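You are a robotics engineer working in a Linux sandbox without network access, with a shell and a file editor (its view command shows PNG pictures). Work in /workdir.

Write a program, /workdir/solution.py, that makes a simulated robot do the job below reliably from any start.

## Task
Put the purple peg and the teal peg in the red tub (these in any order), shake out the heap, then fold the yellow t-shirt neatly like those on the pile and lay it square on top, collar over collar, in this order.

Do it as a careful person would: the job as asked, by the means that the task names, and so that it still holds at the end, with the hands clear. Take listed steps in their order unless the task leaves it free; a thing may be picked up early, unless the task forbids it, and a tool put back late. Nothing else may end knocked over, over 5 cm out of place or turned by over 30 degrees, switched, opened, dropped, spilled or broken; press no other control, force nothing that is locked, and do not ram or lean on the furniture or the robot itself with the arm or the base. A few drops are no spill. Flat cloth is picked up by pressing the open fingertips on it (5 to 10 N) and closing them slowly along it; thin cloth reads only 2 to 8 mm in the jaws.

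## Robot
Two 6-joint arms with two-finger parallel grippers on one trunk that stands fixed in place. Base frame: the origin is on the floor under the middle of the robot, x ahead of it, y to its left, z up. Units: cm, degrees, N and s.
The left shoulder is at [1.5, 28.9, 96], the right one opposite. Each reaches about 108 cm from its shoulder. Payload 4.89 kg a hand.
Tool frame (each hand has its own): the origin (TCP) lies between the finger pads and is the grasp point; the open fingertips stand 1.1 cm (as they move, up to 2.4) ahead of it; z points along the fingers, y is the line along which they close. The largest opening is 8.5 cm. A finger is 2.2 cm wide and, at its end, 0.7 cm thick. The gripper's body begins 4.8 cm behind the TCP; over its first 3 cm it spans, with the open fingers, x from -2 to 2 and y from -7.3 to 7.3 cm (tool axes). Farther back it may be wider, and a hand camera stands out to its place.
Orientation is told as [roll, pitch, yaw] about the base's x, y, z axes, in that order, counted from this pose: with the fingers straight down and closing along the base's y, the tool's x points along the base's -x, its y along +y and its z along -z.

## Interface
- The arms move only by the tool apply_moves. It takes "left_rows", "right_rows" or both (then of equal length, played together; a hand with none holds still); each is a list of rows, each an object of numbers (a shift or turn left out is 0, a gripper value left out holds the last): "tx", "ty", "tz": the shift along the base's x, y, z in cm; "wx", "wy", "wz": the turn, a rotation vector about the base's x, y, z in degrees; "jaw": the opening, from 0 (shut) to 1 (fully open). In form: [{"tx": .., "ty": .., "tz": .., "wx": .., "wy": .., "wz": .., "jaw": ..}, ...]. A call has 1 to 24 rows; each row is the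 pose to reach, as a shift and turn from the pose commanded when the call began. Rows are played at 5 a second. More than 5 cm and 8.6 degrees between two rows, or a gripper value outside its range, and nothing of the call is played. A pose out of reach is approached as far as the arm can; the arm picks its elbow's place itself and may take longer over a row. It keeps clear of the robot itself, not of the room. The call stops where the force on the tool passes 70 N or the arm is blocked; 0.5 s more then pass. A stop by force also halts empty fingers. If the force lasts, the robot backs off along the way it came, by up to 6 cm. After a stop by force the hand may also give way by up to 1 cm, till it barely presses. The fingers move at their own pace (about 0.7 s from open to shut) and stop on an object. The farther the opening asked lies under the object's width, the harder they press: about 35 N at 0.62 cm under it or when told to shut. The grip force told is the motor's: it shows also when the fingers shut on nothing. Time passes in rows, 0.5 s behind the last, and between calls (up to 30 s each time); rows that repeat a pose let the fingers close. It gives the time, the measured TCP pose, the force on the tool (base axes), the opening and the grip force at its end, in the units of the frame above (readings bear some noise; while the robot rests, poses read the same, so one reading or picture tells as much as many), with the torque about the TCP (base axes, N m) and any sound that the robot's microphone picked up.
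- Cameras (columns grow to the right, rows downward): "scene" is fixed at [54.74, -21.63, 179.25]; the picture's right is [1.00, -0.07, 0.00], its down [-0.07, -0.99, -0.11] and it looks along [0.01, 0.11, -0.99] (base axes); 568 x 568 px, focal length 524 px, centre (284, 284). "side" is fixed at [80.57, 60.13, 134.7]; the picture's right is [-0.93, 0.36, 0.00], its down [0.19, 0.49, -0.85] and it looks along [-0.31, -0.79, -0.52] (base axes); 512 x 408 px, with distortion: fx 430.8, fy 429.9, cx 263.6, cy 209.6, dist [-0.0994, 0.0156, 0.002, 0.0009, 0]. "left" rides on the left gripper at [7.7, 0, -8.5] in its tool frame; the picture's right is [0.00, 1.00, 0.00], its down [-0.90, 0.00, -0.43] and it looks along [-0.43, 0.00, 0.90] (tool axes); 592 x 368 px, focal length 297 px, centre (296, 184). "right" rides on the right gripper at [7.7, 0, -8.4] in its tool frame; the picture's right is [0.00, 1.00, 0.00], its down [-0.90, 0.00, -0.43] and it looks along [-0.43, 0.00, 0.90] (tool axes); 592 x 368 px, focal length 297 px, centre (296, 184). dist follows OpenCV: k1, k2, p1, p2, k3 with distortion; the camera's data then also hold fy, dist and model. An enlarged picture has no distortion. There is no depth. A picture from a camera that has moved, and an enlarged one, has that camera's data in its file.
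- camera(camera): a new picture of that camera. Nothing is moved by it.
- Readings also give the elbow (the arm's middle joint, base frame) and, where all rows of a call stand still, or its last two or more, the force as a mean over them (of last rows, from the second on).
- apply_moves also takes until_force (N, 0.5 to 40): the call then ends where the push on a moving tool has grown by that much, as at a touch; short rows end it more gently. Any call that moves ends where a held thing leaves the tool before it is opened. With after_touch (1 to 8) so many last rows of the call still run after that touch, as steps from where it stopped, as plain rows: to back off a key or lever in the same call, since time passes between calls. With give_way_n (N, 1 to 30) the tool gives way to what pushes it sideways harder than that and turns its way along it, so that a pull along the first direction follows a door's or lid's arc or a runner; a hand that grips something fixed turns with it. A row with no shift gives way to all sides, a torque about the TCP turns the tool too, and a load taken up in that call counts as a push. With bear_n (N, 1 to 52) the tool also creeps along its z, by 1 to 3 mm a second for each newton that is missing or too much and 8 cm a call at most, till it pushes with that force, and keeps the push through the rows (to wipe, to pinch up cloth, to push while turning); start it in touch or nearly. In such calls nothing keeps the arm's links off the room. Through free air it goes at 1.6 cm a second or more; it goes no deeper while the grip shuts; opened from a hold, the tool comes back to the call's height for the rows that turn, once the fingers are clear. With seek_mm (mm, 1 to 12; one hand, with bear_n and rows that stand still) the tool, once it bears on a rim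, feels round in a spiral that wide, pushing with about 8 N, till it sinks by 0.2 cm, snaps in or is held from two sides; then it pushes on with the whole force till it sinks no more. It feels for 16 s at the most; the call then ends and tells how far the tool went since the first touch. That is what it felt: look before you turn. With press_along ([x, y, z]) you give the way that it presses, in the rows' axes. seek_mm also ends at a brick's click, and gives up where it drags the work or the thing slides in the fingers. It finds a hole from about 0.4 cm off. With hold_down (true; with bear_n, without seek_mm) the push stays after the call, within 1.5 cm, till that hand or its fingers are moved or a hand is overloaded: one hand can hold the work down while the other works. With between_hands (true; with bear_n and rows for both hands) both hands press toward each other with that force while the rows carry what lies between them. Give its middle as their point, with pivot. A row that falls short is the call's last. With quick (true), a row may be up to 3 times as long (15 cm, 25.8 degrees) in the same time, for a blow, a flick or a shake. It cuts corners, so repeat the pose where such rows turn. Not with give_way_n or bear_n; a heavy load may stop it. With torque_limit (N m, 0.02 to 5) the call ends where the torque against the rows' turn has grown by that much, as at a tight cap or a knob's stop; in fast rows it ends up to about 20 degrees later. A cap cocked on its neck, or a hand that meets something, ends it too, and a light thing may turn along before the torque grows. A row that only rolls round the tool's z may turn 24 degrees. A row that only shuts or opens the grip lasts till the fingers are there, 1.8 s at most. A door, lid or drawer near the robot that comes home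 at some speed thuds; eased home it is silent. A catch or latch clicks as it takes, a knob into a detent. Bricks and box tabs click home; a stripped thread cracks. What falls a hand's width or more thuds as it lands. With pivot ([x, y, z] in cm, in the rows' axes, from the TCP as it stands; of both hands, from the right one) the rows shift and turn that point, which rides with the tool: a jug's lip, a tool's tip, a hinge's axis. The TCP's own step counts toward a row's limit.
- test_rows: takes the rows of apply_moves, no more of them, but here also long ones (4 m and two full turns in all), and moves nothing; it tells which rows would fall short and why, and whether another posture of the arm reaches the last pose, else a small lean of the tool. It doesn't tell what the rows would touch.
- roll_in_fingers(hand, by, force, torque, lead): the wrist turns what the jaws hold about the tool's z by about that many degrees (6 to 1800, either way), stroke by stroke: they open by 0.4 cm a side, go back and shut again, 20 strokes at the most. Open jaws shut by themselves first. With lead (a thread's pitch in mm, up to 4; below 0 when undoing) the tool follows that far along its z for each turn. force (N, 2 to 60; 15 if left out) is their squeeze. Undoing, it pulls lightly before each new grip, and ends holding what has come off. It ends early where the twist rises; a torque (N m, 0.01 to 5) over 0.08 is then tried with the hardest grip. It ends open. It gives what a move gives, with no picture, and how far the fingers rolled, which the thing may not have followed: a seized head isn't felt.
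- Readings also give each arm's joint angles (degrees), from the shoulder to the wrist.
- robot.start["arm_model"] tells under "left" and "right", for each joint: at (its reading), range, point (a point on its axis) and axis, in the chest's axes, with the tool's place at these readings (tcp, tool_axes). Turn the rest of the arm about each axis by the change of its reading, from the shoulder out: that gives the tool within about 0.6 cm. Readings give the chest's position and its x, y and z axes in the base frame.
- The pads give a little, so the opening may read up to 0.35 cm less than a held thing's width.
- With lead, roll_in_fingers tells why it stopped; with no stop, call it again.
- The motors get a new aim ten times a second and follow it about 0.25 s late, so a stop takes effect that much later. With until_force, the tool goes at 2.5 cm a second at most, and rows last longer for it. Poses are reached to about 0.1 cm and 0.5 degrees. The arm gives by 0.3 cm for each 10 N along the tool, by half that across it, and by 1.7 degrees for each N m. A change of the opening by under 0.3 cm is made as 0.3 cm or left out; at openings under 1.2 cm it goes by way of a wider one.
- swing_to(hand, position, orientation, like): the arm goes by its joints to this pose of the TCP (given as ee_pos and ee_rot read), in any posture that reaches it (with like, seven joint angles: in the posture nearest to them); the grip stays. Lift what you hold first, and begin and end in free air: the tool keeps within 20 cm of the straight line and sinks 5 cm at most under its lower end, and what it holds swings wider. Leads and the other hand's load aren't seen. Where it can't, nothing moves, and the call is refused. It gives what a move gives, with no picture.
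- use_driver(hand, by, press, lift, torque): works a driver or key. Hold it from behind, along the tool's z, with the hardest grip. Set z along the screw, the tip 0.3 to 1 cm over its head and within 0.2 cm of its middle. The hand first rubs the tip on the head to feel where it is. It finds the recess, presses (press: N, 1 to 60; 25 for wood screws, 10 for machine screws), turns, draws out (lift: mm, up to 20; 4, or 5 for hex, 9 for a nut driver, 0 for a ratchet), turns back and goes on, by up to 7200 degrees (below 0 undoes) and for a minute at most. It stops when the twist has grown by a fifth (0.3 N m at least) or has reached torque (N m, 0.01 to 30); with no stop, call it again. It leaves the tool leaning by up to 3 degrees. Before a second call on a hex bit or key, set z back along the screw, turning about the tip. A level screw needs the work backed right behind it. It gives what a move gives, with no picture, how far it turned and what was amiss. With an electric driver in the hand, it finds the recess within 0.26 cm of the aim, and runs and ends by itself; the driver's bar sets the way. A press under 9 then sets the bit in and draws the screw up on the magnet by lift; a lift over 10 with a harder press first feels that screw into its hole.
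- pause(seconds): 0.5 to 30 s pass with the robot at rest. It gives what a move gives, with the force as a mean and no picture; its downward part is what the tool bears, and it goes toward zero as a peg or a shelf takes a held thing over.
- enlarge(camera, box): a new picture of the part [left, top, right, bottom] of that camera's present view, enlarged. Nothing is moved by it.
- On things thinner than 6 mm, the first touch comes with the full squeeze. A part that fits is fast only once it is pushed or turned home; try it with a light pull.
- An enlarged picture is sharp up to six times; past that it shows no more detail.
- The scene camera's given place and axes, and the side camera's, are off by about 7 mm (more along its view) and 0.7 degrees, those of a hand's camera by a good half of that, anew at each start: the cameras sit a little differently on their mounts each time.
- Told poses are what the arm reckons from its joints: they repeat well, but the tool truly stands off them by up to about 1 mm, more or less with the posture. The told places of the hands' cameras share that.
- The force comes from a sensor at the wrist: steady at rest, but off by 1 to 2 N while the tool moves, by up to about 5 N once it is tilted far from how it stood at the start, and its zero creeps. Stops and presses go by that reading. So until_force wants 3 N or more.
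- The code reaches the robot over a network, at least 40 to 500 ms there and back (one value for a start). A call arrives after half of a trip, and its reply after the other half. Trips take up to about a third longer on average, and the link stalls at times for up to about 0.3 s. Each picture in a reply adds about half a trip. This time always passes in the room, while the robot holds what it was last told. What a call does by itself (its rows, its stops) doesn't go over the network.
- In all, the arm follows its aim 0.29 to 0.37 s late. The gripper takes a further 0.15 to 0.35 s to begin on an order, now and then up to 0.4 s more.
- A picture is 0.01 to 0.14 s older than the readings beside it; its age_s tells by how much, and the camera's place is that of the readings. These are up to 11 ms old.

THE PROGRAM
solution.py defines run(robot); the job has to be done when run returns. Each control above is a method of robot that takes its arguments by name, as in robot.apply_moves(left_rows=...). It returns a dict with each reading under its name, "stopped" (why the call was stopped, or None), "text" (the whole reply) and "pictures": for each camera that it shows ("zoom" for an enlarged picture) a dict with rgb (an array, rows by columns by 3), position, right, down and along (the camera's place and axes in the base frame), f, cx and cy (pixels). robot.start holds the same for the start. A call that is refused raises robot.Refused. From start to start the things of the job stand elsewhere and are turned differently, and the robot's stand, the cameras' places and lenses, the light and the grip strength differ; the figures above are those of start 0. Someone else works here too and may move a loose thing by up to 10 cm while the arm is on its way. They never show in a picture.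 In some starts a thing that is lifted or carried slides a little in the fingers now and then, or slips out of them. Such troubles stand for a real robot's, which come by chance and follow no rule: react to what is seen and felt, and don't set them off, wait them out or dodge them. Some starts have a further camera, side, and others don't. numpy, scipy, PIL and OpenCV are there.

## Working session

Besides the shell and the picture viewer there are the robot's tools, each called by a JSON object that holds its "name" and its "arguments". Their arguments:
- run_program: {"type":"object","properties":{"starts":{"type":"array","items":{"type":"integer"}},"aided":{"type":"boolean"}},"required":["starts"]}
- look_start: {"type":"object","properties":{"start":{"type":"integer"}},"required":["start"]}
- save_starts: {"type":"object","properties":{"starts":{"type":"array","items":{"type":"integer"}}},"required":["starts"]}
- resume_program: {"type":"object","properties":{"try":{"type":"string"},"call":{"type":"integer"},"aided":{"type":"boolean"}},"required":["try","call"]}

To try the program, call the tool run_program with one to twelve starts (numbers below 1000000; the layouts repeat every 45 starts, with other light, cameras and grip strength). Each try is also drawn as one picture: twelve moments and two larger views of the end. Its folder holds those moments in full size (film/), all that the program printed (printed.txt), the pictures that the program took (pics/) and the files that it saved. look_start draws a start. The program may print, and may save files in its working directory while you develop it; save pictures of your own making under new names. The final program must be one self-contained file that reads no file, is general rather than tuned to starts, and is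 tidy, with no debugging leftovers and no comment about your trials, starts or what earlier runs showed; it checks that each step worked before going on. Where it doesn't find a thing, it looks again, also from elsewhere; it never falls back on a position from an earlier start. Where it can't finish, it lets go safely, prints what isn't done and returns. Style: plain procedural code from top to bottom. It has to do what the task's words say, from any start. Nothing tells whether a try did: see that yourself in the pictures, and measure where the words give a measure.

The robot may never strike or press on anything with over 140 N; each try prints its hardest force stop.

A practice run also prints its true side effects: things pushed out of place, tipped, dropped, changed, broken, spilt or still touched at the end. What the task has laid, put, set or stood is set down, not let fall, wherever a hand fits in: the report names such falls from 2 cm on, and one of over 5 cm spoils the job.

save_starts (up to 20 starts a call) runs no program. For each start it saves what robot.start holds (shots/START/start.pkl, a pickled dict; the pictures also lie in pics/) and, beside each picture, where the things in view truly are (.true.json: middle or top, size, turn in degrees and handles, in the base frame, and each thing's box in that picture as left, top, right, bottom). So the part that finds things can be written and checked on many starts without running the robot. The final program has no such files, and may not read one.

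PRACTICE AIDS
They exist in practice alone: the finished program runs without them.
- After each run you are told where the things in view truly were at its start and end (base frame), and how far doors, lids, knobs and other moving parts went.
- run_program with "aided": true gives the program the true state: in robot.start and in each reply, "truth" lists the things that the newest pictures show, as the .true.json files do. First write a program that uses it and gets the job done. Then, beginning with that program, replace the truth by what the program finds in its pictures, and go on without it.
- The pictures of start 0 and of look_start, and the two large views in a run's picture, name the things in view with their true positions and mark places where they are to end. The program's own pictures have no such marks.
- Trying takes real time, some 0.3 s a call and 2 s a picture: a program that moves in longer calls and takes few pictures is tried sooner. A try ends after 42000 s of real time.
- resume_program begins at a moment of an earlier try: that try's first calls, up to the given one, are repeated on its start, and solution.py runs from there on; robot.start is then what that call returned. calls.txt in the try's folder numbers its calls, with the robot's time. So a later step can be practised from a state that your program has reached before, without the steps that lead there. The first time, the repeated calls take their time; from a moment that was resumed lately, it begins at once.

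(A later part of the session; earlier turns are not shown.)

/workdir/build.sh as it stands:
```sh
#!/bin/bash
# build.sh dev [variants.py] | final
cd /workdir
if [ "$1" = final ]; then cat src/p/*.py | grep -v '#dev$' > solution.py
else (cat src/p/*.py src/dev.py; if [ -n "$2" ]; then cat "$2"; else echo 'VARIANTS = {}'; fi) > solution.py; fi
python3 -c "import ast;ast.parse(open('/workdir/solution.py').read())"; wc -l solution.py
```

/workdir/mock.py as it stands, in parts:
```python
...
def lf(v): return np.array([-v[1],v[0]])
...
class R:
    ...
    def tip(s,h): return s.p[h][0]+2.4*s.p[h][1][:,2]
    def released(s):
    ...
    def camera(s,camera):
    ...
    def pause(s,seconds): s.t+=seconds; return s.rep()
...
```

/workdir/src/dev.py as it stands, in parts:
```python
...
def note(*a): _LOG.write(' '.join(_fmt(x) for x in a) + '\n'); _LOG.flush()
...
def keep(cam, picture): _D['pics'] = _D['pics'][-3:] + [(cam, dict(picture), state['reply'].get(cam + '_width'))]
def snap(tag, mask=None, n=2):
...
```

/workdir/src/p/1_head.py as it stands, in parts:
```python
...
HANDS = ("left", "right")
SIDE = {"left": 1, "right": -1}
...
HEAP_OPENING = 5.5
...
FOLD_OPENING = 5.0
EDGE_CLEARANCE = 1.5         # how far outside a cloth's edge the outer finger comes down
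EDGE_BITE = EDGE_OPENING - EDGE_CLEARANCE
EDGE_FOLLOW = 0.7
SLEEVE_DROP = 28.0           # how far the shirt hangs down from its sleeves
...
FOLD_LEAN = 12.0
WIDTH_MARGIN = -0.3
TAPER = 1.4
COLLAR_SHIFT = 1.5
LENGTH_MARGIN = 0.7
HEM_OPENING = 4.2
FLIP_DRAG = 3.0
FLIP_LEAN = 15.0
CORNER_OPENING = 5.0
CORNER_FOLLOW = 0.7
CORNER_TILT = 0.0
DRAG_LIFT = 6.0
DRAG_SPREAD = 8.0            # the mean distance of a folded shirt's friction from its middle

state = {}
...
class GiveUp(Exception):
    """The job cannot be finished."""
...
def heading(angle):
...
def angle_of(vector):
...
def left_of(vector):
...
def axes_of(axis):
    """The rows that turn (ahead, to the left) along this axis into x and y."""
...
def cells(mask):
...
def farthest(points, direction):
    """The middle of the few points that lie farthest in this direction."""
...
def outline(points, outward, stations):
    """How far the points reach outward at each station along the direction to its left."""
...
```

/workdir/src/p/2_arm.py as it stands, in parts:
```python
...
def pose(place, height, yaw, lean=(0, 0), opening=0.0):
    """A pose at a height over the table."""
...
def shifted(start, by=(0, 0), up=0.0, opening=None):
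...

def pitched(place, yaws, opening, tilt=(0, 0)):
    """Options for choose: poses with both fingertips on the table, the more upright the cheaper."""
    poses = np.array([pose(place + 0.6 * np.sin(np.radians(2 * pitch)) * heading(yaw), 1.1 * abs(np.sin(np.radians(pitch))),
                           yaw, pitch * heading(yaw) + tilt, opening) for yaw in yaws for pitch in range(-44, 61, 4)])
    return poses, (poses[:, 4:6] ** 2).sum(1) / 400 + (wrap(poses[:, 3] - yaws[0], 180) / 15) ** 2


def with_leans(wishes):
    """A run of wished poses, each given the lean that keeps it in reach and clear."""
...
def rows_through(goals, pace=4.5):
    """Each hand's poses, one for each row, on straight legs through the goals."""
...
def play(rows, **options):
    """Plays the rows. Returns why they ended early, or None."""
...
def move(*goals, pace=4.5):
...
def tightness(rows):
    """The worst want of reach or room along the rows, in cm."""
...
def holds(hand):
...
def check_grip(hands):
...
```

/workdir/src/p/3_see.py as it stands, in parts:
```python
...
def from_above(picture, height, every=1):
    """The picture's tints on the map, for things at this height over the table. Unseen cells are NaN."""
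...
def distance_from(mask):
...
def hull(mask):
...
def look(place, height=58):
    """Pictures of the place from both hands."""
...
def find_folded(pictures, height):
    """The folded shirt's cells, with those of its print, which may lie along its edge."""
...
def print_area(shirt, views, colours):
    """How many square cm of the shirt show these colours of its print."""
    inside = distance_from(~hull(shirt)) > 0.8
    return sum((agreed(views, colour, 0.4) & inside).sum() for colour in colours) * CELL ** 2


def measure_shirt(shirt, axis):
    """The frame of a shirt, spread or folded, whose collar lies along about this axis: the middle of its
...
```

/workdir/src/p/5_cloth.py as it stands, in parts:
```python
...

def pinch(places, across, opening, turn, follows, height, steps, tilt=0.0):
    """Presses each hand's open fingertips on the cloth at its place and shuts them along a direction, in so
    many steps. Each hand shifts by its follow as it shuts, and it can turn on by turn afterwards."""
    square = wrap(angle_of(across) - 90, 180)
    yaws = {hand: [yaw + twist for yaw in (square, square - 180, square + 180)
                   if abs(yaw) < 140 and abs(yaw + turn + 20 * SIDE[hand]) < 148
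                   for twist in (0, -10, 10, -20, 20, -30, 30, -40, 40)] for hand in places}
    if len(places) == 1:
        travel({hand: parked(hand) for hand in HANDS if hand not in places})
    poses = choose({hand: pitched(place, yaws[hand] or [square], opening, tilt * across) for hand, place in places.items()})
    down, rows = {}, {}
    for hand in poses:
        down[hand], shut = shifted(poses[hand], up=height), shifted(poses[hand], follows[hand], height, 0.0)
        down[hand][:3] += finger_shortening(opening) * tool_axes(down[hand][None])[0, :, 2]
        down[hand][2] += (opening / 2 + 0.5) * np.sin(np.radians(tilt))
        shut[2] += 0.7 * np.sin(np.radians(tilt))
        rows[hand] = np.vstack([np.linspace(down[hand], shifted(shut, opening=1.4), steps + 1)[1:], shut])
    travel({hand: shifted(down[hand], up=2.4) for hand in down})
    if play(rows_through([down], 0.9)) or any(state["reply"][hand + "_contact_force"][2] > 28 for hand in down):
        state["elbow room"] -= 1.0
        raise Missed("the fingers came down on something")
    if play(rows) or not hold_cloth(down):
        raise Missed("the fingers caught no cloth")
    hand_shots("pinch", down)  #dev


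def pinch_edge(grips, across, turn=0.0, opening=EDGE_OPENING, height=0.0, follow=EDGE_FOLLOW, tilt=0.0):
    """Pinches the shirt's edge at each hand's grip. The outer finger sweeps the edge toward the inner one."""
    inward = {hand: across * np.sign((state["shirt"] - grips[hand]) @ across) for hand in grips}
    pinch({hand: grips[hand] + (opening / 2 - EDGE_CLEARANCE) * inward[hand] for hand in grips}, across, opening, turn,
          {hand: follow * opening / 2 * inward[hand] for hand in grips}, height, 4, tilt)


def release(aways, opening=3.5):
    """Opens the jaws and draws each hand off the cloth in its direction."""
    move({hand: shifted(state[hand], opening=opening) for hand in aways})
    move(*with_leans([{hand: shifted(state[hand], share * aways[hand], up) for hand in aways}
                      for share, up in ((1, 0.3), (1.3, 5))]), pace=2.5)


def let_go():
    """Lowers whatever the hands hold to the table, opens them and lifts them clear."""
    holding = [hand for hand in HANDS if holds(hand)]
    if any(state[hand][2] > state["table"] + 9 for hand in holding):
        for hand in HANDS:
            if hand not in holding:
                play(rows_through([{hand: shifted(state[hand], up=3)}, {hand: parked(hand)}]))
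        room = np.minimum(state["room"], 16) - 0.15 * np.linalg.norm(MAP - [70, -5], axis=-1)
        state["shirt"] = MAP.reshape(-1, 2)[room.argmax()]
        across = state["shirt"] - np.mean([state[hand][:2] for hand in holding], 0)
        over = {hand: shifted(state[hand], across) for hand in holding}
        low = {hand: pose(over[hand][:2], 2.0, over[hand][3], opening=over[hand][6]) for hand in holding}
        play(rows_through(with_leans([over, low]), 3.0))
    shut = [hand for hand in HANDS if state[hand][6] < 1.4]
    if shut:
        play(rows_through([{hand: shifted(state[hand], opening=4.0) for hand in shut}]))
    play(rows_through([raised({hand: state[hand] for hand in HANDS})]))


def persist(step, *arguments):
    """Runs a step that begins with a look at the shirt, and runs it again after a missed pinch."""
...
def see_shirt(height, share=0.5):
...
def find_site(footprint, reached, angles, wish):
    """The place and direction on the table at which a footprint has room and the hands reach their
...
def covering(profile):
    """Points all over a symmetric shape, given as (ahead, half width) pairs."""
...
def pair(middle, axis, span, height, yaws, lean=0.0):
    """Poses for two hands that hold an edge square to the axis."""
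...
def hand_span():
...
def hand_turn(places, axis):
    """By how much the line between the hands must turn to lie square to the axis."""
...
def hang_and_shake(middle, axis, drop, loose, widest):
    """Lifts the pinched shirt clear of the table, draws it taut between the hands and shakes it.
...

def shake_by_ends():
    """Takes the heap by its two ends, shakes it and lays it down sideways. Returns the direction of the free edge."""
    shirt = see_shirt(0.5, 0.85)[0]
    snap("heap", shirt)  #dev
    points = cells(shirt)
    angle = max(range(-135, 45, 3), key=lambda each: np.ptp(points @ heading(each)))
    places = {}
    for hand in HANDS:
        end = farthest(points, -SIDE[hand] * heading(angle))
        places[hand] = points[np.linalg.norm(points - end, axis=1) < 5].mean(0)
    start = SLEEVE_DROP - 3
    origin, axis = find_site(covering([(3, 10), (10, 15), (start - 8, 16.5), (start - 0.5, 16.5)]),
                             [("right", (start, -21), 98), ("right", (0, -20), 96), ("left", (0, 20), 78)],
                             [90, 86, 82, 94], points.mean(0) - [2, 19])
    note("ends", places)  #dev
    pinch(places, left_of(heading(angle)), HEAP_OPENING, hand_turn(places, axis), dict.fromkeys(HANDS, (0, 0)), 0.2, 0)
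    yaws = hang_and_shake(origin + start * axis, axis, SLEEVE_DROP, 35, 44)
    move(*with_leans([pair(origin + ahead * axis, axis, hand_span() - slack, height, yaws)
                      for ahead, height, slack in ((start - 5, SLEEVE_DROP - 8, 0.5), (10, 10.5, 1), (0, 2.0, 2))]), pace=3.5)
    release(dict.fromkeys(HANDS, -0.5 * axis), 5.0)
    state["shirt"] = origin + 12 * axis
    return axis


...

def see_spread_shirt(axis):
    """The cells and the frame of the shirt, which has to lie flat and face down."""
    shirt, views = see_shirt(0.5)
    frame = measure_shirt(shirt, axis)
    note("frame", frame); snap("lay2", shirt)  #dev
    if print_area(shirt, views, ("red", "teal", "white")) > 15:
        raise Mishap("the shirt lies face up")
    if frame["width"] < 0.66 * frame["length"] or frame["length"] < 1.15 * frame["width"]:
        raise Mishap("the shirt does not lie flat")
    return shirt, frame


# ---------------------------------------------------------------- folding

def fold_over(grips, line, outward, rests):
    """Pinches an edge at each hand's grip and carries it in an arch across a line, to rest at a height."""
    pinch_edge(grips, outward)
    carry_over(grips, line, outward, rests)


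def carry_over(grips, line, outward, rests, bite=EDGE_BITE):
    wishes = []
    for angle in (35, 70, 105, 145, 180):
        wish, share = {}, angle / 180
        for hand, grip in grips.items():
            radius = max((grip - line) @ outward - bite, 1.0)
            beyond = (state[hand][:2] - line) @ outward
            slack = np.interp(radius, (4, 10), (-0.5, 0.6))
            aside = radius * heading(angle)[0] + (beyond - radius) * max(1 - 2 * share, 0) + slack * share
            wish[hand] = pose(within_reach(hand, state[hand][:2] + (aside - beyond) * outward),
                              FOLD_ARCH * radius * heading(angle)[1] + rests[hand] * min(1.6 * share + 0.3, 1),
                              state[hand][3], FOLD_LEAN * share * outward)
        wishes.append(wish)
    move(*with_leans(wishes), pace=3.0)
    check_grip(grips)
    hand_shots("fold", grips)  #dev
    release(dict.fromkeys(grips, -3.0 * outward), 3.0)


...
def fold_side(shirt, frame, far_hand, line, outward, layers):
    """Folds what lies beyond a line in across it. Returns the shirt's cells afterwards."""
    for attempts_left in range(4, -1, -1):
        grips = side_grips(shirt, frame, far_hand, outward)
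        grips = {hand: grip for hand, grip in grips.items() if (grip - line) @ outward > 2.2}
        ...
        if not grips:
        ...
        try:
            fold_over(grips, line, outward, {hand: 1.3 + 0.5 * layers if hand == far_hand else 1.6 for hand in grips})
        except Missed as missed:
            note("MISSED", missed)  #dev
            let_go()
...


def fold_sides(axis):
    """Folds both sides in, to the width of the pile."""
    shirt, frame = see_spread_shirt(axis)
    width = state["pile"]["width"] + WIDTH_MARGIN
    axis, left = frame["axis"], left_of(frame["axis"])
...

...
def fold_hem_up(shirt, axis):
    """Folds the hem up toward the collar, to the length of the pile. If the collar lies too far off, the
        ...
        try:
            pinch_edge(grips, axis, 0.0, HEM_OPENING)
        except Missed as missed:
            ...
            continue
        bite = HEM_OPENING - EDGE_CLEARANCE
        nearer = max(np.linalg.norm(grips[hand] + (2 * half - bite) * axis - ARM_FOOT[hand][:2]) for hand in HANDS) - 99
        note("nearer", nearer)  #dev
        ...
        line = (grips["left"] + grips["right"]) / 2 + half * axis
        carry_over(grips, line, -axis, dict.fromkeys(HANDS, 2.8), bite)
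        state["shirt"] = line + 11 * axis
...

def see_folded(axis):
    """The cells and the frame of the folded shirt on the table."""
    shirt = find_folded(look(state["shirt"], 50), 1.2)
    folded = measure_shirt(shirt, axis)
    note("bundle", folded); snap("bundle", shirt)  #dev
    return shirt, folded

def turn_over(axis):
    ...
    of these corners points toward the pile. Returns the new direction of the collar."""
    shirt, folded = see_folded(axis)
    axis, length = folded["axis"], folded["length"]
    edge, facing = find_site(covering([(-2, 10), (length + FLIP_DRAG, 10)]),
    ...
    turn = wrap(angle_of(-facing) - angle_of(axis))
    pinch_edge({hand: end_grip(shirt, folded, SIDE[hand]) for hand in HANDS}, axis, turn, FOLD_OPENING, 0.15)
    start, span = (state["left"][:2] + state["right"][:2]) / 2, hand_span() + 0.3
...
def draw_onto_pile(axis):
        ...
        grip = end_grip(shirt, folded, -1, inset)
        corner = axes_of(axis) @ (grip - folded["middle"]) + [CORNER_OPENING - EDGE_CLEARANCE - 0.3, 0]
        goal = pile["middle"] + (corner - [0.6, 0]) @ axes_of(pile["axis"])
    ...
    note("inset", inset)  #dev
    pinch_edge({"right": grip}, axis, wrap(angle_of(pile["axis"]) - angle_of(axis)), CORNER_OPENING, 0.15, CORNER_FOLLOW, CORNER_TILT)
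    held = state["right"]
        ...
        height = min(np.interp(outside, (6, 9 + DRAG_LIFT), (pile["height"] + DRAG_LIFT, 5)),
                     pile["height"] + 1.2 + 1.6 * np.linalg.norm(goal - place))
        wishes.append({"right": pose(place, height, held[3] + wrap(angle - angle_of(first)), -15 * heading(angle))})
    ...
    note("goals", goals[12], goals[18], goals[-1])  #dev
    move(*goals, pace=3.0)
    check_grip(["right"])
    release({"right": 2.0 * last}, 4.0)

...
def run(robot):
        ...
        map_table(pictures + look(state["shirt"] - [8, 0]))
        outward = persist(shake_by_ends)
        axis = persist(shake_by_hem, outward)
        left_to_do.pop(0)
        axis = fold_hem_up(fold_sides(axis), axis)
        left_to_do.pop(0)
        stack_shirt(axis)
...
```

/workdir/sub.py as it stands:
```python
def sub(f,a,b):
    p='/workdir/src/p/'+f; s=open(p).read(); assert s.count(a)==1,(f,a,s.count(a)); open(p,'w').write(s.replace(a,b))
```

View /workdir/pics/m.png

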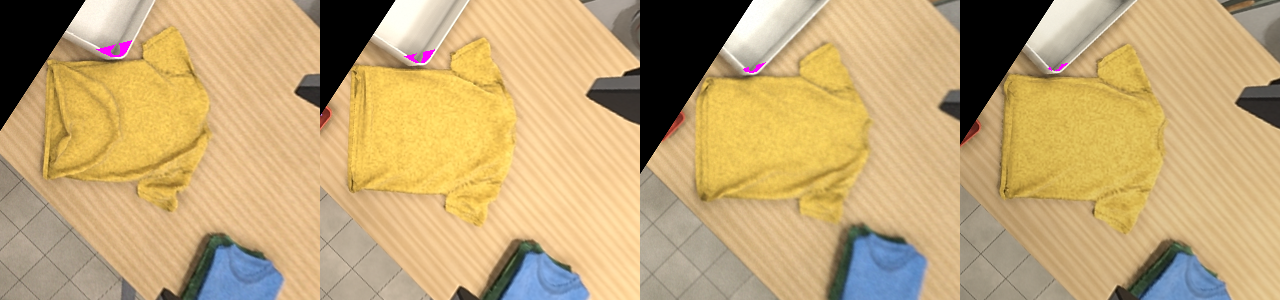

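```bash
cd /workdir; mkdir -p bak; cp -r src/p bak/p_014; cat sub.py; cat > /tmp/ed1.py <<'E'
import sys; sys.path.insert(0,'/workdir')
from sub import sub
sub('1_head.py','''WIDTH_MARGIN = -0.3
TAPER = 1.4
COLLAR_SHIFT = 1.5
LENGTH_MARGIN = 0.7
HEM_OPENING = 4.2
FLIP_DRAG = 3.0
FLIP_LEAN = 15.0
CORNER_OPENING = 5.0
CORNER_FOLLOW = 0.7
CORNER_TILT = 0.0
DRAG_LIFT = 6.0
''','''WIDTH_MARGIN = 0.2
TAPER = 2.0
COLLAR_SHIFT = 1.5
LENGTH_MARGIN = 1.0
FLIP_DRAG = 3.0
FLIP_LEAN = 15.0
DRAG_LIFT = 10.0
DRAG_DESCENT = 1.6
''')
sub('2_arm.py','def pitched(place, yaws, opening, tilt=(0, 0)):','def pitched(place, yaws, opening):')
sub('2_arm.py','pitch * heading(yaw) + tilt, opening)','pitch * heading(yaw), opening)')
sub('3_see.py','inside = distance_from(~hull(shirt)) > 0.8','inside = (distance_from(~hull(shirt)) > 0.8) & (state["elbow room"] > 3)')
C='5_cloth.py'
sub(C,'follows, height, steps, tilt=0.0):','follows, height, steps):')
sub(C,'opening, tilt * across) for hand','opening) for hand')
sub(C,'''        down[hand][2] += (opening / 2 + 0.5) * np.sin(np.radians(tilt))
        shut[2] += 0.7 * np.sin(np.radians(tilt))
''','')
sub(C,'height=0.0, follow=EDGE_FOLLOW, tilt=0.0):','height=0.0):')
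sub(C,'{hand: follow * opening / 2 * inward[hand] for hand in grips}, height, 4, tilt)','{hand: EDGE_FOLLOW * opening / 2 * inward[hand] for hand in grips}, height, 4)')
sub(C,'''    holding = [hand for hand in HANDS if holds(hand)]
    if any(state[hand][2] > state["table"] + 9 for hand in holding):
''','''    holding = [hand for hand in HANDS if holds(hand)]
    if any(state[hand][2] > state["table"] + 18 for hand in holding):
''')
sub(C,'''        low = {hand: pose(over[hand][:2], 2.0, over[hand][3], opening=over[hand][6]) for hand in holding}
        play(rows_through(with_leans([over, low]), 3.0))
''','''        play(rows_through(with_leans([over, lowered(over, 10)]), 3.0))
    if any(state[hand][2] > state["table"] + 3 for hand in holding):
        play(rows_through(with_leans([lowered({hand: state[hand] for hand in holding}, 2)]), 1.0), until_force=5)
''')
sub(C,'''def let_go():''','''def lowered(poses, height):
    return {hand: shifted(high, up=min(state["table"] + height - high[2], 0)) for hand, high in poses.items()}


def let_go():''')
old=open('/workdir/src/p/'+C).read()
a=old.index('def shake_by_ends():'); b=old.index('    move(*with_leans([pair(origin + ahead * axis, axis, hand_span() - slack')
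sub(C,old[a:b],'''def pinch_heap(points, axis):
    """Pinches a heap at the two ends of its longest span, for holding it square to the axis."""
    angle = max(range(-135, 45, 3), key=lambda each: np.ptp(points @ heading(each)))
    places = {}
    for hand in HANDS:
        end = farthest(points, -SIDE[hand] * heading(angle))
        places[hand] = points[np.linalg.norm(points - end, axis=1) < 5].mean(0)
    note("ends", places)  #dev
    pinch(places, left_of(heading(angle)), HEAP_OPENING, hand_turn(places, axis), dict.fromkeys(HANDS, (0, 0)), 0.2, 0)


def pinch_sleeves(points, frame, axis):
    """Pinches a spread shirt by its sleeves, for holding it square to the axis."""
    upper = points[(points - frame["origin"]) @ frame["axis"] > 0.55 * frame["length"]]
    grips = {hand: farthest(upper, (-0.3, SIDE[hand]) @ axes_of(frame["axis"])) for hand in HANDS}
    note("sleeves", grips)  #dev
    pinch_edge(grips, left_of(frame["axis"]), hand_turn(grips, axis))


def shake_by_ends(frame):
    """Takes the heap by its ends, or a shirt with a known frame by its sleeves, shakes it and lays it down
    sideways. Returns the direction of the free edge."""
    shirt = see_shirt(0.5, 0.85)[0]
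    snap("heap", shirt)  #dev
    start = SLEEVE_DROP - 3
    origin, axis = find_site(covering([(3, 10), (10, 15), (start - 8, 16.5), (start - 0.5, 16.5)]),
                             [("right", (start, -21), 98), ("right", (0, -20), 96), ("left", (0, 20), 78)],
                             [90, 86, 82, 94], state["shirt"] - [2, 19])
    if frame:
        pinch_sleeves(cells(shirt), frame, axis)
    else:
        pinch_heap(cells(shirt), axis)
    yaws = hang_and_shake(origin + start * axis, axis, SLEEVE_DROP, 0 if frame else 32, 44)
''')
old=open('/workdir/src/p/'+C).read()
a=old.index('def see_spread_shirt(axis):'); b=old.index('# ---------------------------------------------------------------- folding')
sub(C,old[a:b],'''def lies_flat(shirt, frame):
    """Whether the body has its full length, and its full width all the way up from the hem."""
    points, left, stations = cells(shirt) - frame["origin"], left_of(frame["axis"]), np.arange(2.5, 20, 2.5)
    widths = outline(points, left, -stations) + outline(points, -left, stations)
    note("widths", widths)  #dev
    return widths.min() > 0.63 * frame["length"] and frame["length"] > 1.2 * frame["width"]


def shake_out():
    """Shakes the shirt out until it lies flat and face down. Returns its cells and its frame."""
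    frame = None
    for _ in range(4):
        try:
            axis = persist(shake_by_hem, persist(shake_by_ends, frame))
            shirt, views = see_shirt(0.5)
            frame = measure_shirt(shirt, axis)
            note("frame", frame); snap("lay2", shirt)  #dev
            if _ < FORCE_REDO: continue  #dev
            if lies_flat(shirt, frame) and print_area(shirt, views, ("teal", "white")) < 15:
                return shirt, frame
        except Mishap as mishap:
            note("MISHAP", mishap)  #dev
            let_go()
            frame = None
    raise GiveUp("the shirt would not lie flat")


''')
sub(C,'''def fold_over(grips, line, outward, rests):
    """Pinches an edge at each hand's grip and carries it in an arch across a line, to rest at a height."""
    pinch_edge(grips, outward)
    carry_over(grips, line, outward, rests)


def carry_over(grips, line, outward, rests, bite=EDGE_BITE):
''','''def carry_over(grips, line, outward, rests):
    """Carries the edge that was pinched at the grips in an arch across a line, to rest at each hand's height."""
''')
sub(C,'@ outward - bite, 1.0)','@ outward - EDGE_BITE, 1.0)')
sub(C,'''            fold_over(grips, line, outward, {hand: 1.3 + 0.5 * layers if hand == far_hand else 1.6 for hand in grips})
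        except Missed as missed:
''','''            pinch_edge(grips, outward)
            carry_over(grips, line, outward, {hand: 1.3 + 0.5 * layers if hand == far_hand else 1.6 for hand in grips})
        except Mishap as missed:
''')
sub(C,'''def fold_sides(axis):
    """Folds both sides in, to the width of the pile."""
    shirt, frame = see_spread_shirt(axis)
''','''def fold_sides(shirt, frame):
    """Folds both sides in, to the width of the pile. Returns the shirt's cells afterwards."""
''')
sub(C,'pinch_edge(grips, axis, 0.0, HEM_OPENING)','pinch_edge(grips, axis)')
sub(C,'''        bite = HEM_OPENING - EDGE_CLEARANCE
        nearer = max(np.linalg.norm(grips[hand] + (2 * half - bite) * axis''','''        nearer = max(np.linalg.norm(grips[hand] + (2 * half - EDGE_BITE) * axis''')
sub(C,'dict.fromkeys(HANDS, 2.8), bite)','dict.fromkeys(HANDS, 2.8))')
sub(C,'''def see_folded(axis):
    """The cells and the frame of the folded shirt on the table."""
    shirt = find_folded(look(state["shirt"], 50), 1.2)
    folded = measure_shirt(shirt, axis)
    note("bundle", folded); snap("bundle", shirt)  #dev
''','''def see_folded(axis, front_up):
    """The cells and the frame of the folded shirt on the table."""
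    pictures = look(state["shirt"], 50)
    shirt = find_folded(pictures, 1.2)
    folded = measure_shirt(shirt, axis)
    note("bundle", folded); snap("bundle", shirt)  #dev
    if any(abs(folded[size] - state["pile"][size]) > 5.5 for size in ("width", "length")):
        raise GiveUp("the folded shirt has not the size of those on the pile")
    if front_up and print_area(shirt, [from_above(picture, 1.2) for picture in pictures], ("red", "white")) < 5:
        raise GiveUp("the folded shirt does not lie front up")
''')
sub(C,'''    shirt, folded = see_folded(axis)
    axis, length =''','''    shirt, folded = see_folded(axis, front_up=False)
    axis, length =''')
sub(C,'''    shirt, folded = see_folded(axis)
    axis, pile =''','''    shirt, folded = see_folded(axis, front_up=True)
    axis, pile =''')
sub(C,'[CORNER_OPENING - EDGE_CLEARANCE - 0.3, 0]','[FOLD_OPENING - EDGE_CLEARANCE - 0.3, 0]')
sub(C,'CORNER_OPENING, 0.15, CORNER_FOLLOW, CORNER_TILT)','FOLD_OPENING, 0.15)')
sub(C,'pile["height"] + 1.2 + 1.6 * np.linalg.norm(goal - place))','pile["height"] + 1.6 + DRAG_DESCENT * np.linalg.norm(goal - place))')
sub(C,'''    move(*goals, pace=3.0)
    check_grip(["right"])
''','''    goals = drag_shots(goals)  #dev
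    move(*goals, pace=3.0)
    drag_shot(0)  #dev
    check_grip(["right"])
''')
sub(C,'''        outward = persist(shake_by_ends)
        axis = persist(shake_by_hem, outward)
        left_to_do.pop(0)
        axis = fold_hem_up(fold_sides(axis), axis)
''','''        shirt, frame = shake_out()
        left_to_do.pop(0)
        axis = fold_hem_up(fold_sides(shirt, frame), frame["axis"])
''')
E
python3 /tmp/ed1.py; cat >> src/dev.py <<'E'
FORCE_REDO = 0
PAUSES = (24, 15, 8, 3.5)
def drag_shot(left):
    if not PAUSES: return
    try:
        _D['truth'] = {}; R = state['robot']; keep('right', R.camera(camera='right')['pictures']['right'])
        p = _D.get('leftcam') or R.camera(camera='left')['pictures']['left']; _D['leftcam'] = p
        r = np.r_[state['pile']['middle'] + 5 * state['pile']['axis'], 81] - p['position']; z = r @ p['along']
        u, v, k = p['cx'] + p['f'] * (r @ p['right']) / z, p['cy'] + p['f'] * (r @ p['down']) / z, p['f'] / z
        e = R.enlarge(camera='left', box=[int(max(u - 27 * k, 0)), int(max(v - 17 * k, 0)), int(min(u + 27 * k, 591)), int(min(v + 17 * k, 367))])
        keep('zoom', e['pictures']['zoom']); _D['truth'].update({t['name']: t for t in e.get('truth') or []})
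        b = _D['truth'].get('folded blue t-shirt'); note('DRAG', left, state['right'], b and (b['centre'], b['yaw'])); snap('drag')
    except Exception as error: note('SHOT FAILED', repr(error))
def drag_shots(goals):
    if not PAUSES: return goals
    P = np.array([g['right'][:2] for g in goals]); rest = np.r_[np.cumsum(np.linalg.norm(np.diff(P, axis=0), axis=1)[::-1])[::-1], 0]
    d = angle_of(state['pile']['middle'] - [58, 30]); view = pose((58, 30), 30, d, 40 * heading(d), state['left'][6]); was = state['left']
    done = 0
    for left in PAUSES:
        k = min(int(abs(rest - left).argmin()) + 1, len(goals) - 1); part = [dict(g) for g in goals[done:k]]
        if not part: continue
        if not done:
            for i, g in enumerate(part): g['left'] = was + (view - was) * (i + 1) / len(part)
            note('view tightness', tightness(rows_through(part)))
        move(*part, pace=3.0); drag_shot(rest[k - 1]); done = k
    return goals[done:]
E
cat mock.py | head -150; cat mockall.sh
```

```text
def sub(f,a,b):
    p='/workdir/src/p/'+f; s=open(p).read(); assert s.count(a)==1,(f,a,s.count(a)); open(p,'w').write(s.replace(a,b))
import pickle,sys,os,json,numpy as np,cv2,time
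from scipy.spatial.transform import Rotation as Rot
src=open('/workdir/solution.py').read()
D=np.diag([-1.,1,-1]); HN=('left','right')
def hd(a): return np.array([np.cos(np.radians(a)),np.sin(np.radians(a))])
def lf(v): return np.array([-v[1],v[0]])
def rect(c,yaw,a,b): e=hd(yaw);f=lf(e); return np.array([c+e*a/2*i+f*b/2*j for i,j in((1,1),(-1,1),(-1,-1),(1,-1))])
def layout(no):
    tr={}
    for c in ('scene','left','right','side'):
        for t in json.load(open(f'/workdir/shots/{no}/pics/000_{c}.true.json'))['things']: tr[t['name']]=t
    return {**pickle.load(open('/workdir/layouts.pkl','rb'))[no],**tr}
class Refused(Exception): pass
class R:
    Refused=Refused
    def __init__(s,no,g):
        s.g=g; s.start=pickle.load(open(f'/workdir/shots/{no}/start.pkl','rb')); tr=layout(no); s.no=no
        s.H=H=np.array(tr['yellow t-shirt']['centre'][:2]); get=lambda k,d:(np.array(tr[k]['centre'][:2]),tr[k]['yaw']) if k in tr else d
        s.o={'tub':get('red tub',0),'purple':get('purple peg',0),'teal':get('teal peg',0),'basket':get('small washing basket',(H+[-8,32],-135)),'pile':get('folded blue t-shirt',(H+[22.5,-38.5],-42))}
        s.p={h:(np.array(s.start[h+'_ee_pos']),Rot.from_euler('xyz',s.start[h+'_ee_rot'],degrees=True).as_matrix()@D) for h in HN}
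        s.w={h:8.5 for h in HN}; s.held={h:None for h in HN}; s.t=0; s.stage=0; s.sg=1 if tr['yellow t-shirt']['neck'][0]>H[0] else -1; s.worst=0
        s.shirt=[(H+s.sg*np.array([[11.5,-5],[10.5,3.5],[4,4],[0,9],[-8,4],[-12,2],[-9,-3],[-3,-7]]),0,0.6,(205,175,70)),(rect(H,0,9,8),0,9,(205,175,70))]
    def rep(s,stopped=None):
        r={'clock':round(s.t,1),'text':'','stopped':stopped,'pictures':{}}
        for h in HN:
            r[h+'_ee_pos']=s.p[h][0].tolist(); r[h+'_ee_rot']=Rot.from_matrix(s.p[h][1]@D).as_euler('xyz',degrees=True).tolist(); r[h+'_width']=s.w[h]; r[h+'_contact_force']=[0,0,0]; r[h+'_finger_force']=0
        return r
    def tip(s,h): return s.p[h][0]+2.4*s.p[h][1][:,2]
    def released(s):
        Y=(205,175,70); a,b=s.tip('left')[:2],s.tip('right')[:2]; m=(a+b)/2; l=(a-b)/np.linalg.norm(a-b); ax=-lf(l); s.stage+=1
        P=lambda pts,o,ax:np.array([o+p*ax+q*lf(ax) for p,q in pts])
        if s.stage==1:
            s.shirt=[(P([(-1,20),(4,19),(23,14.5),(23,-14.5),(4,-19),(-1,-20)],m,ax),0,.6,Y)]
            s.shirt+=[(P([(1,2),(4,2),(4,-2),(1,-2)],m,ax),.6,.6,(225,85,55))] if s.sg>0 else [(P([(1,8),(4,8),(4,-8),(1,-8)],m,ax),.6,.6,(225,220,210))]
        else:
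            if s.stage==2: s.fr=(m-2.7*ax,ax)
            half=lambda f:[(0,6.6),(40,8.6),(41,6),(39,0)] if f else [(0,15.5),(25,15.5),(23,18.5),(31,22.5),(38.5,15.5),(41,6),(39,0)]
            if s.stage<6: s.shirt=[(P(half(s.stage>3)+[(p,-q) for p,q in half(s.stage>4)[::-1]],*s.fr),0,.6,Y)]

            if s.stage==6: s.shirt=[(P([(-17,7.6),(4,8.8),(4,-8.8),(-17,-7.6)],m,ax),0,2,Y)]
            if s.stage==7: s.shirt=[(P([(-3,8.3),(19,9.3),(19,-9.3),(-3,-8.3)],m,-ax),0,2,Y)]
            if s.stage>=8:
                c,y=s.o['pile']; s.shirt=[(P([(-11,9.5),(11,9.5),(11,-9.5),(-11,-9.5)],c,hd(y+90)),4.2,6.3,Y)]
    def apply_moves(s,until_force=None,quick=False,**k):
        n=None; base=dict(s.p); stopped=None; k={h:k[h+'_rows'] for h in HN if h+'_rows' in k}; ns={len(v) for v in k.values()}
        assert len(ns)==1 and 1<=min(ns)<=24,ns
        for i in range(min(ns)):
            rel=False; s.t+=.2
            for h,rows in k.items():
                w=rows[i]; p=base[h][0]+[w['tx'],w['ty'],w['tz']]; Rr=Rot.from_rotvec(np.radians([w['wx'],w['wy'],w['wz']])).as_matrix()@base[h][1]
                q=3 if quick else 1
                assert np.linalg.norm(p-s.p[h][0])<=5*q and np.degrees(Rot.from_matrix(Rr@s.p[h][1].T).magnitude())<=8.6*q,'step'
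                s.p[h]=(p,Rr); t=s.tip(h)
                fl=78.2 if np.linalg.norm(t[:2]-s.o['pile'][0])<9 else 74
                if until_force and t[2]<fl: s.p[h]=(p+[0,0,fl-t[2]],Rr); stopped='touch'
                if s.held[h] in s.o: s.o[s.held[h]]=(t[:2],np.degrees(np.arctan2(-Rr[1,0],-Rr[0,0])))
                if 'jaw' in w:
                    assert 0<=w['jaw']<=1; j=w['jaw']*8.5
                    if j<1.4 and not s.held[h] and t[2]<78:
                        for c in ('purple','teal'):
                            if np.linalg.norm(t[:2]-s.o[c][0])<1.5: s.held[h]=c
                        if j<.1 and not s.held[h] and np.linalg.norm(s.o['tub'][0]-s.o['teal'][0])<6 and t[2]<76: s.held[h]='cloth'
                    if j>2 and s.held[h]: rel|=s.held[h]=='cloth'; s.held[h]=None
                    s.w[h]=j if not s.held[h] else .4 if s.held[h]=='cloth' else 1.64
            if until_force==3 and np.linalg.norm(s.tip('left')-s.tip('right'))>(28 if s.stage==1 else 41): stopped='taut'
            if rel: s.released()
            s.check()
            if stopped: break
        s.t+=.7
        return s.rep(stopped)
    def check(s):
        g=s.g; st=g['state']
        if 'table' not in st: return
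        old=st['reply']; st['reply']=s.rep(); sh=[g['arm_balls'](h,g['measured_pose'](h,st[h][3])[None]) for h in HN]; o=g['overlap'](sh[0][0],sh[1][0])[0]
        if max(o,sh[0][1][0],sh[1][1][0])>0.9: s.bad.append((round(s.t,1),[f for f in (sys._getframe(i).f_code.co_name for i in (3,4,5)) if f not in('play','move')][0],s.stage,round(o,1),round(sh[0][1][0],1),round(sh[1][1][0],1)))
        st['reply']=old
    def camera(s,camera):
        p=dict(s.start['pictures'][camera])
        if camera in HN:
            t,Rr=s.p[camera]; p.update(position=t+Rr@[7.7,0,-8.5],right=Rr@[0,1,0],down=Rr@[-.903,0,-.43],along=Rr@[-.43,0,.903])
            im=np.full((368,592,3),(120,117,110),'u1')
            def draw(poly,z0,z1,col):
                poly=np.vstack([np.linspace(a,b,40) for a,b in zip(poly,np.roll(poly,-1,0))]); out=[]
                for z in np.linspace(z0,z1,max(1,int((z1-z0)*2))):
                    d=np.c_[poly,np.full(len(poly),74+z)]-p['position']; w=d@p['along']; ok=w>2
                    if ok.sum()>2: cv2.fillPoly(im,[np.rint(np.c_[p['cx']+p['f']*(d@p['right'])/w,p['cy']+p['f']*(d@p['down'])/w][ok]*8).astype('i4')],col,cv2.LINE_AA,3)
            c=s.H+[-49,7]; u=hd(-45);v=hd(45)
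            draw(np.array([c,c+u*160,c+u*160+v*72,c+v*72]),0,0,(200,170,125))
            draw(rect(*s.o['basket'],28,19),0,8.5,(225,222,210)); draw(rect(*s.o['tub'],15,9),0,3,(175,65,50))
            draw(rect(*s.o['pile'],18.9,22.9),0,2.1,(50,85,55)); draw(rect(*s.o['pile'],18.9,22.9),2.1,4.2,(85,130,190))
            c,y=s.o['pile']; draw(np.array([c+a*hd(y+90)+b*hd(y) for a,b in [(9,5),(6,0),(9,-5),(6.8,0)]]),4.2,4.2,(60,95,150))
            for k,col in (('purple',(140,85,185)),('teal',(55,165,150))):
                if k not in s.held.values(): draw(rect(*s.o[k],8.4,1.8),0,1.6,col)
            if 'cloth' not in s.held.values():
                for l in s.shirt: draw(*l)
            p['rgb']=im
        r=s.rep(); r['pictures']={camera:p}; s.t+=.3; return r
    def pause(s,seconds): s.t+=seconds; return s.rep()
if __name__=='__main__':
  for no in map(int,sys.argv[1:]):
    d=f'/tmp/mk/x_start{no}'; os.makedirs(d,exist_ok=True); os.chdir(d); os.system('rm -f *'); g={}; exec(compile(src,'solution.py','exec'),g)
    g.update(eval(os.environ.get('V','{}'))); r=R(no%45,g); r.bad=[]; t0=time.process_time(); g['run'](r)
    bad={}
    for b in [b for b in r.bad if 'peg' not in b[1]]: k=b[1:3]; bad[k]=np.maximum(bad.get(k,0),b[3:]).round(1)
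    print('start',no,'sim',round(r.t),'cpu',round(time.process_time()-t0,1),'stage',r.stage,{k:v.tolist() for k,v in bad.items()})
cd /workdir; (python3 mock.py 0 1 2 3 4 5 6 7 8 9 > /tmp/a.txt 2>&1 & python3 mock.py 10 11 12 13 14 15 16 17 18 19 > /tmp/b.txt 2>&1; wait); cat /tmp/a.txt /tmp/b.txt | cut -c1-330
```

```bash
cd /workdir; python3 - <<'E'
s=open('mock.py').read()
s=s.replace("ax=-lf(l); s.stage+=1\n","ax=-lf(l); s.stage+=1\n        if s.stage==3 and s.g.get('FORCE_REDO') and not hasattr(s,'redone'): s.stage=1; s.redone=1; s.sg=-1\n")
s=s.replace("(-3,-8.3)],m,-ax),0,2,Y)]","(-3,-8.3)],m,-ax),0,2,Y),(P([(-1,7),(2,7),(2,-7),(-1,-7)],m,-ax),2,2,(225,220,210))]")
s=s.replace("    def pause(","    def enlarge(s,camera,box): assert box[0]<box[2] and box[1]<box[3],box; r=s.camera(camera); r['pictures']={'zoom':r['pictures'][camera]}; return r\n    def pause(")
open('mock.py','w').write(s)
E
./build.sh dev; ./mockall.sh; grep -h 'SHOT FAILED\|view tight\|TROUBLE' /tmp/mk/x_start*/log.txt | sort | uniq -c | sort -rn | head -30; V="{'FORCE_REDO':1}" python3 mock.py 0 1 4 7 12 17 | cut -c1-330
```

```text
1367 solution.py
start 0 sim 235 cpu 4.3 stage 8 {}
start 1 sim 240 cpu 3.9 stage 8 {}
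start 2 sim 240 cpu 4.1 stage 8 {}
start 3 sim 240 cpu 4.8 stage 8 {('pinch', 1): [0.0, 1.2, 0.0]}
start 4 sim 245 cpu 5.0 stage 8 {}
start 5 sim 235 cpu 4.9 stage 8 {('pinch', 3): [0.0, 1.7, 0.0]}
start 6 sim 236 cpu 5.9 stage 8 {('pinch', 2): [0.0, 1.0, 0.0]}
start 7 sim 234 cpu 5.7 stage 8 {}
start 8 sim 242 cpu 6.2 stage 8 {}
start 9 sim 240 cpu 5.8 stage 8 {}
start 10 sim 241 cpu 4.9 stage 8 {}
start 11 sim 239 cpu 4.2 stage 8 {}
start 12 sim 239 cpu 3.8 stage 8 {}
start 13 sim 239 cpu 5.6 stage 8 {}
start 14 sim 236 cpu 4.8 stage 8 {}
start 15 sim 242 cpu 5.6 stage 8 {('feel', 0): [0.0, 0.0, 2.6], ('pinch', 2): [0.0, 1.8, 0.0], ('pinch', 3): [0.0, 1.2, 0.0]}
start 16 sim 244 cpu 5.9 stage 8 {('travel', 4): [1.0, 0.0, 0.0]}
start 17 sim 239 cpu 5.9 stage 8 {}
start 18 sim 241 cpu 6.0 stage 8 {}
start 19 sim 242 cpu 6.0 stage 8 {}
     20 view tightness 0
start 0 sim 288 cpu 7.1 stage 8 {}
start 1 sim 294 cpu 7.4 stage 8 {}
start 4 sim 299 cpu 7.3 stage 8 {}
start 7 sim 286 cpu 7.0 stage 8 {}
start 12 sim 292 cpu 7.2 stage 8 {}
start 17 sim 292 cpu 7.2 stage 8 {}
```

```bash
cd /workdir; python3 - <<'E'
s=open('mock.py').read()
s=s.replace("            if rel: s.released()\n","""            if rel and not getattr(s,'slipped',0)==1: s.released()
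            elif rel: s.slipped=2
            if os.environ.get('SLIP')==str(s.stage) and not hasattr(s,'slipped') and s.held['right']=='cloth' and s.tip('right')[2]>float(os.environ.get('Z',80)):
                s.held['right']=None; s.w['right']=0; s.slipped=1 if s.held['left'] else 2; stopped='the held thing left the tool'
""")
open('mock.py','w').write(s)
E
for k in 0 1 3 5 6 7; do echo SLIP $k; SLIP=$k Z=$([ $k = 0 -o $k = 1 -o $k = 6 ] && echo 95 || echo 80) python3 mock.py 4 | cut -c1-300; grep -h 'MISHAP\|MISSED\|TROUBLE\|let_go' /tmp/mk/x_start4/log.txt | cut -c1-200; done
cat > src/v15.py <<'E'
VARIANTS = {n: dict(DRAG_LIFT=l, DRAG_DESCENT=d, FORCE_REDO=int(n in (229, 239))) for n, l, d in [
    (229, 8., 1.6), (230, 8., .8), (233, 10., 1.6), (238, 10., .8), (239, 12., 1.6), (236, 12., .8),
    (20, 8., .8), (21, 10., 1.6), (22, 12., .8), (23, 8., 1.6), (24, 10., .8), (25, 12., 1.6)]}
E
```

```text
SLIP 0
start 4 sim 265 cpu 6.5 stage 8 {('let_go', 0): [0.0, 0.0, 2.8]}
MISHAP the held thing left the tool
  . let_go<shake_out n11  clk 82.9 real 3 | [ 61.6  -5.   98.8 -10.2  -0.   -0. ] F[0 0 0] w0.40 | [ 52. -36. 112.   0.  -0.  -0.] F[0 0 0] w0.00  
  . let_go<shake_out n9  clk 85.4 real 3 | [ 72.5  -8.   84.  -10.2  -0.   -0. ] F[0 0 0] w0.40 | [ 52. -36. 112.   0.  -0.  -0.] F[0 0 0] w0.00  
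  . let_go<shake_out n8 {until_force:5} clk 87.7 real 3 | [ 72.5  -8.   76.  -10.2  -0.   -0. ] F[0 0 0] w0.40 | [ 52. -36. 112.   0.  -0.  -0.] F[0 0 0] w0.00  
  . let_go<shake_out n1  clk 88.6 real 3 | [ 72.5  -8.   76.  -10.2  -0.   -0. ] F[0 0 0] w4.00 | [ 52. -36. 112.   0.  -0.  -0.] F[0 0 0] w4.00  
  . let_go<shake_out n3  clk 89.9 real 3 | [ 72.5  -8.   89.  -10.2  -0.   -0. ] F[0 0 0] w4.00 | [ 52. -36. 112.   0.  -0.  -0.] F[0 0 0] w4.00  
SLIP 1
Not done: shake out the heap, fold the t-shirt, lay it on the pile (the shirt would not lie flat).
start 4 sim 277 cpu 7.3 stage 7 {('travel', 2): [0.0, 0.0, 2.0], ('pinch', 2): [0.0, 0.0, 2.3], ('hang_and_shake', 2): [0.0, 0.0, 1.6], ('pinch', 3): [0.0, 1.8, 0.0], ('travel', 4): [1.0, 0.0, 2.3], ('pinch', 4): [0.0, 0.0, 3.3], ('hang_and_shake', 4): [0.0, 0.0, 1.6]}
MISHAP the held thing left the tool
  . let_go<shake_out n11  clk 107.3 real 4 | [ 57.8  -1.6  97.4 -13.4   0.    0. ] F[0 0 0] w0.40 | [ 52. -36. 112.   0.   0.   0.] F[0 0 0] w0.00  
  . let_go<shake_out n11  clk 110.2 real 4 | [ 72.5  -8.   84.  -13.4   0.    0. ] F[0 0 0] w0.40 | [ 52. -36. 112.   0.   0.   0.] F[0 0 0] w0.00  
  . let_go<shake_out n8 {until_force:5} clk 112.5 real 4 | [ 72.5  -8.   76.  -13.4   0.    0. ] F[0 0 0] w0.40 | [ 52. -36. 112.   0.   0.   0.] F[0 0 0] w0.00  
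  . let_go<shake_out n1  clk 113.4 real 4 | [ 72.5  -8.   76.  -13.4   0.    0. ] F[0 0 0] w4.00 | [ 52. -36. 112.   0.   0.   0.] F[0 0 0] w4.00  
  . let_go<shake_out n3  clk 114.7 real 4 | [ 72.5  -8.   89.  -13.4   0.    0. ] F[0 0 0] w4.00 | [ 52. -36. 112.   0.   0.   0.] F[0 0 0] w4.00  
TROUBLE the shirt would not lie flat
  . let_go<run n1  clk 277.4 real 8 | [ 61.1  -7.3 122.4 -33.    7.5  -4.9] F[0 0 0] w8.50 | [ 61.1 -26.7 122.4  33.    7.5   4.9] F[0 0 0] w8.50  
SLIP 3
start 4 sim 245 cpu 6.2 stage 8 {}
SLIP 5
Not done: fold the t-shirt, lay it on the pile (the held thing left the tool).
start 4 sim 182 cpu 5.0 stage 5 {}
TROUBLE the held thing left the tool
  . let_go<run n6 {until_force:5} clk 179.5 real 5 | [ 59.5 -11.3  76.  -90.   -2.3   0. ] F[0 0 0] w0.40 | [ 59.5 -20.7  81.5  90.   -2.3   0. ] F[0 0 0] w0.00  
  . let_go<run n1  clk 180.4 real 5 | [ 59.5 -11.3  76.  -90.   -2.3   0. ] F[0 0 0] w4.00 | [ 59.5 -20.7  81.5  90.   -2.3   0. ] F[0 0 0] w4.00  
  . let_go<run n3  clk 181.7 real 5 | [ 59.5 -11.3  89.  -90.   -2.3   0. ] F[0 0 0] w4.00 | [ 59.5 -20.7  89.   90.   -2.3   0. ] F[0 0 0] w4.00  
SLIP 6
Not done: lay it on the pile (the held thing left the tool).
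start 4 sim 204 cpu 5.4 stage 6 {}
TROUBLE the held thing left the tool
  . let_go<run n12  clk 197.2 real 6 | [ 72.   -9.7  96.7 -90.    0.   -0. ] F[0 0 0] w0.40 | [ 52. -36. 112.  -0.   0.   0.] F[0 0 0] w0.00  
  . let_go<run n6  clk 199.1 real 6 | [ 72.5  -8.   84.  -90.    0.   -0. ] F[0 0 0] w0.40 | [ 52. -36. 112.  -0.   0.   0.] F[0 0 0] w0.00  
  . let_go<run n8 {until_force:5} clk 201.4 real 6 | [ 72.5  -8.   76.  -90.    0.   -0. ] F[0 0 0] w0.40 | [ 52. -36. 112.  -0.   0.   0.] F[0 0 0] w0.00  
  . let_go<run n1  clk 202.3 real 6 | [ 72.5  -8.   76.  -90.    0.   -0. ] F[0 0 0] w4.00 | [ 52. -36. 112.  -0.   0.   0.] F[0 0 0] w4.00  
  . let_go<run n3  clk 203.6 real 6 | [ 72.5  -8.   89.  -90.    0.   -0. ] F[0 0 0] w4.00 | [ 52. -36. 112.  -0.   0.   0.] F[0 0 0] w4.00  
SLIP 7
Not done: lay it on the pile (the held thing left the tool).
start 4 sim 228 cpu 6.0 stage 7 {}
TROUBLE the held thing left the tool
  . let_go<run n1  clk 226.9 real 6 | [ 54.5  33.5 108.6 -27.2   7.3 -15.2] F[0 0 0] w8.50 | [ 98.  -24.4  80.4  22.7   4.3  14.6] F[0 0 0] w4.00  
  . let_go<run n2  clk 228 real 6 | [ 54.5  33.5 108.6 -27.2   7.3 -15.2] F[0 0 0] w8.50 | [ 98.  -24.4  89.   22.7   9.3  14.6] F[0 0 0] w4.00  
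```

```bash
cd /workdir; ./build.sh dev src/v15.py; python3 mock.py 229 239 | cut -c1-200; head -1 /tmp/mk/x_start229/log.txt
```

```text
1369 solution.py
start 229 sim 299 cpu 7.7 stage 8 {}
start 239 sim 289 cpu 7.2 stage 8 {}
variant {DRAG_LIFT:8 DRAG_DESCENT:1.6 FORCE_REDO:1}
```

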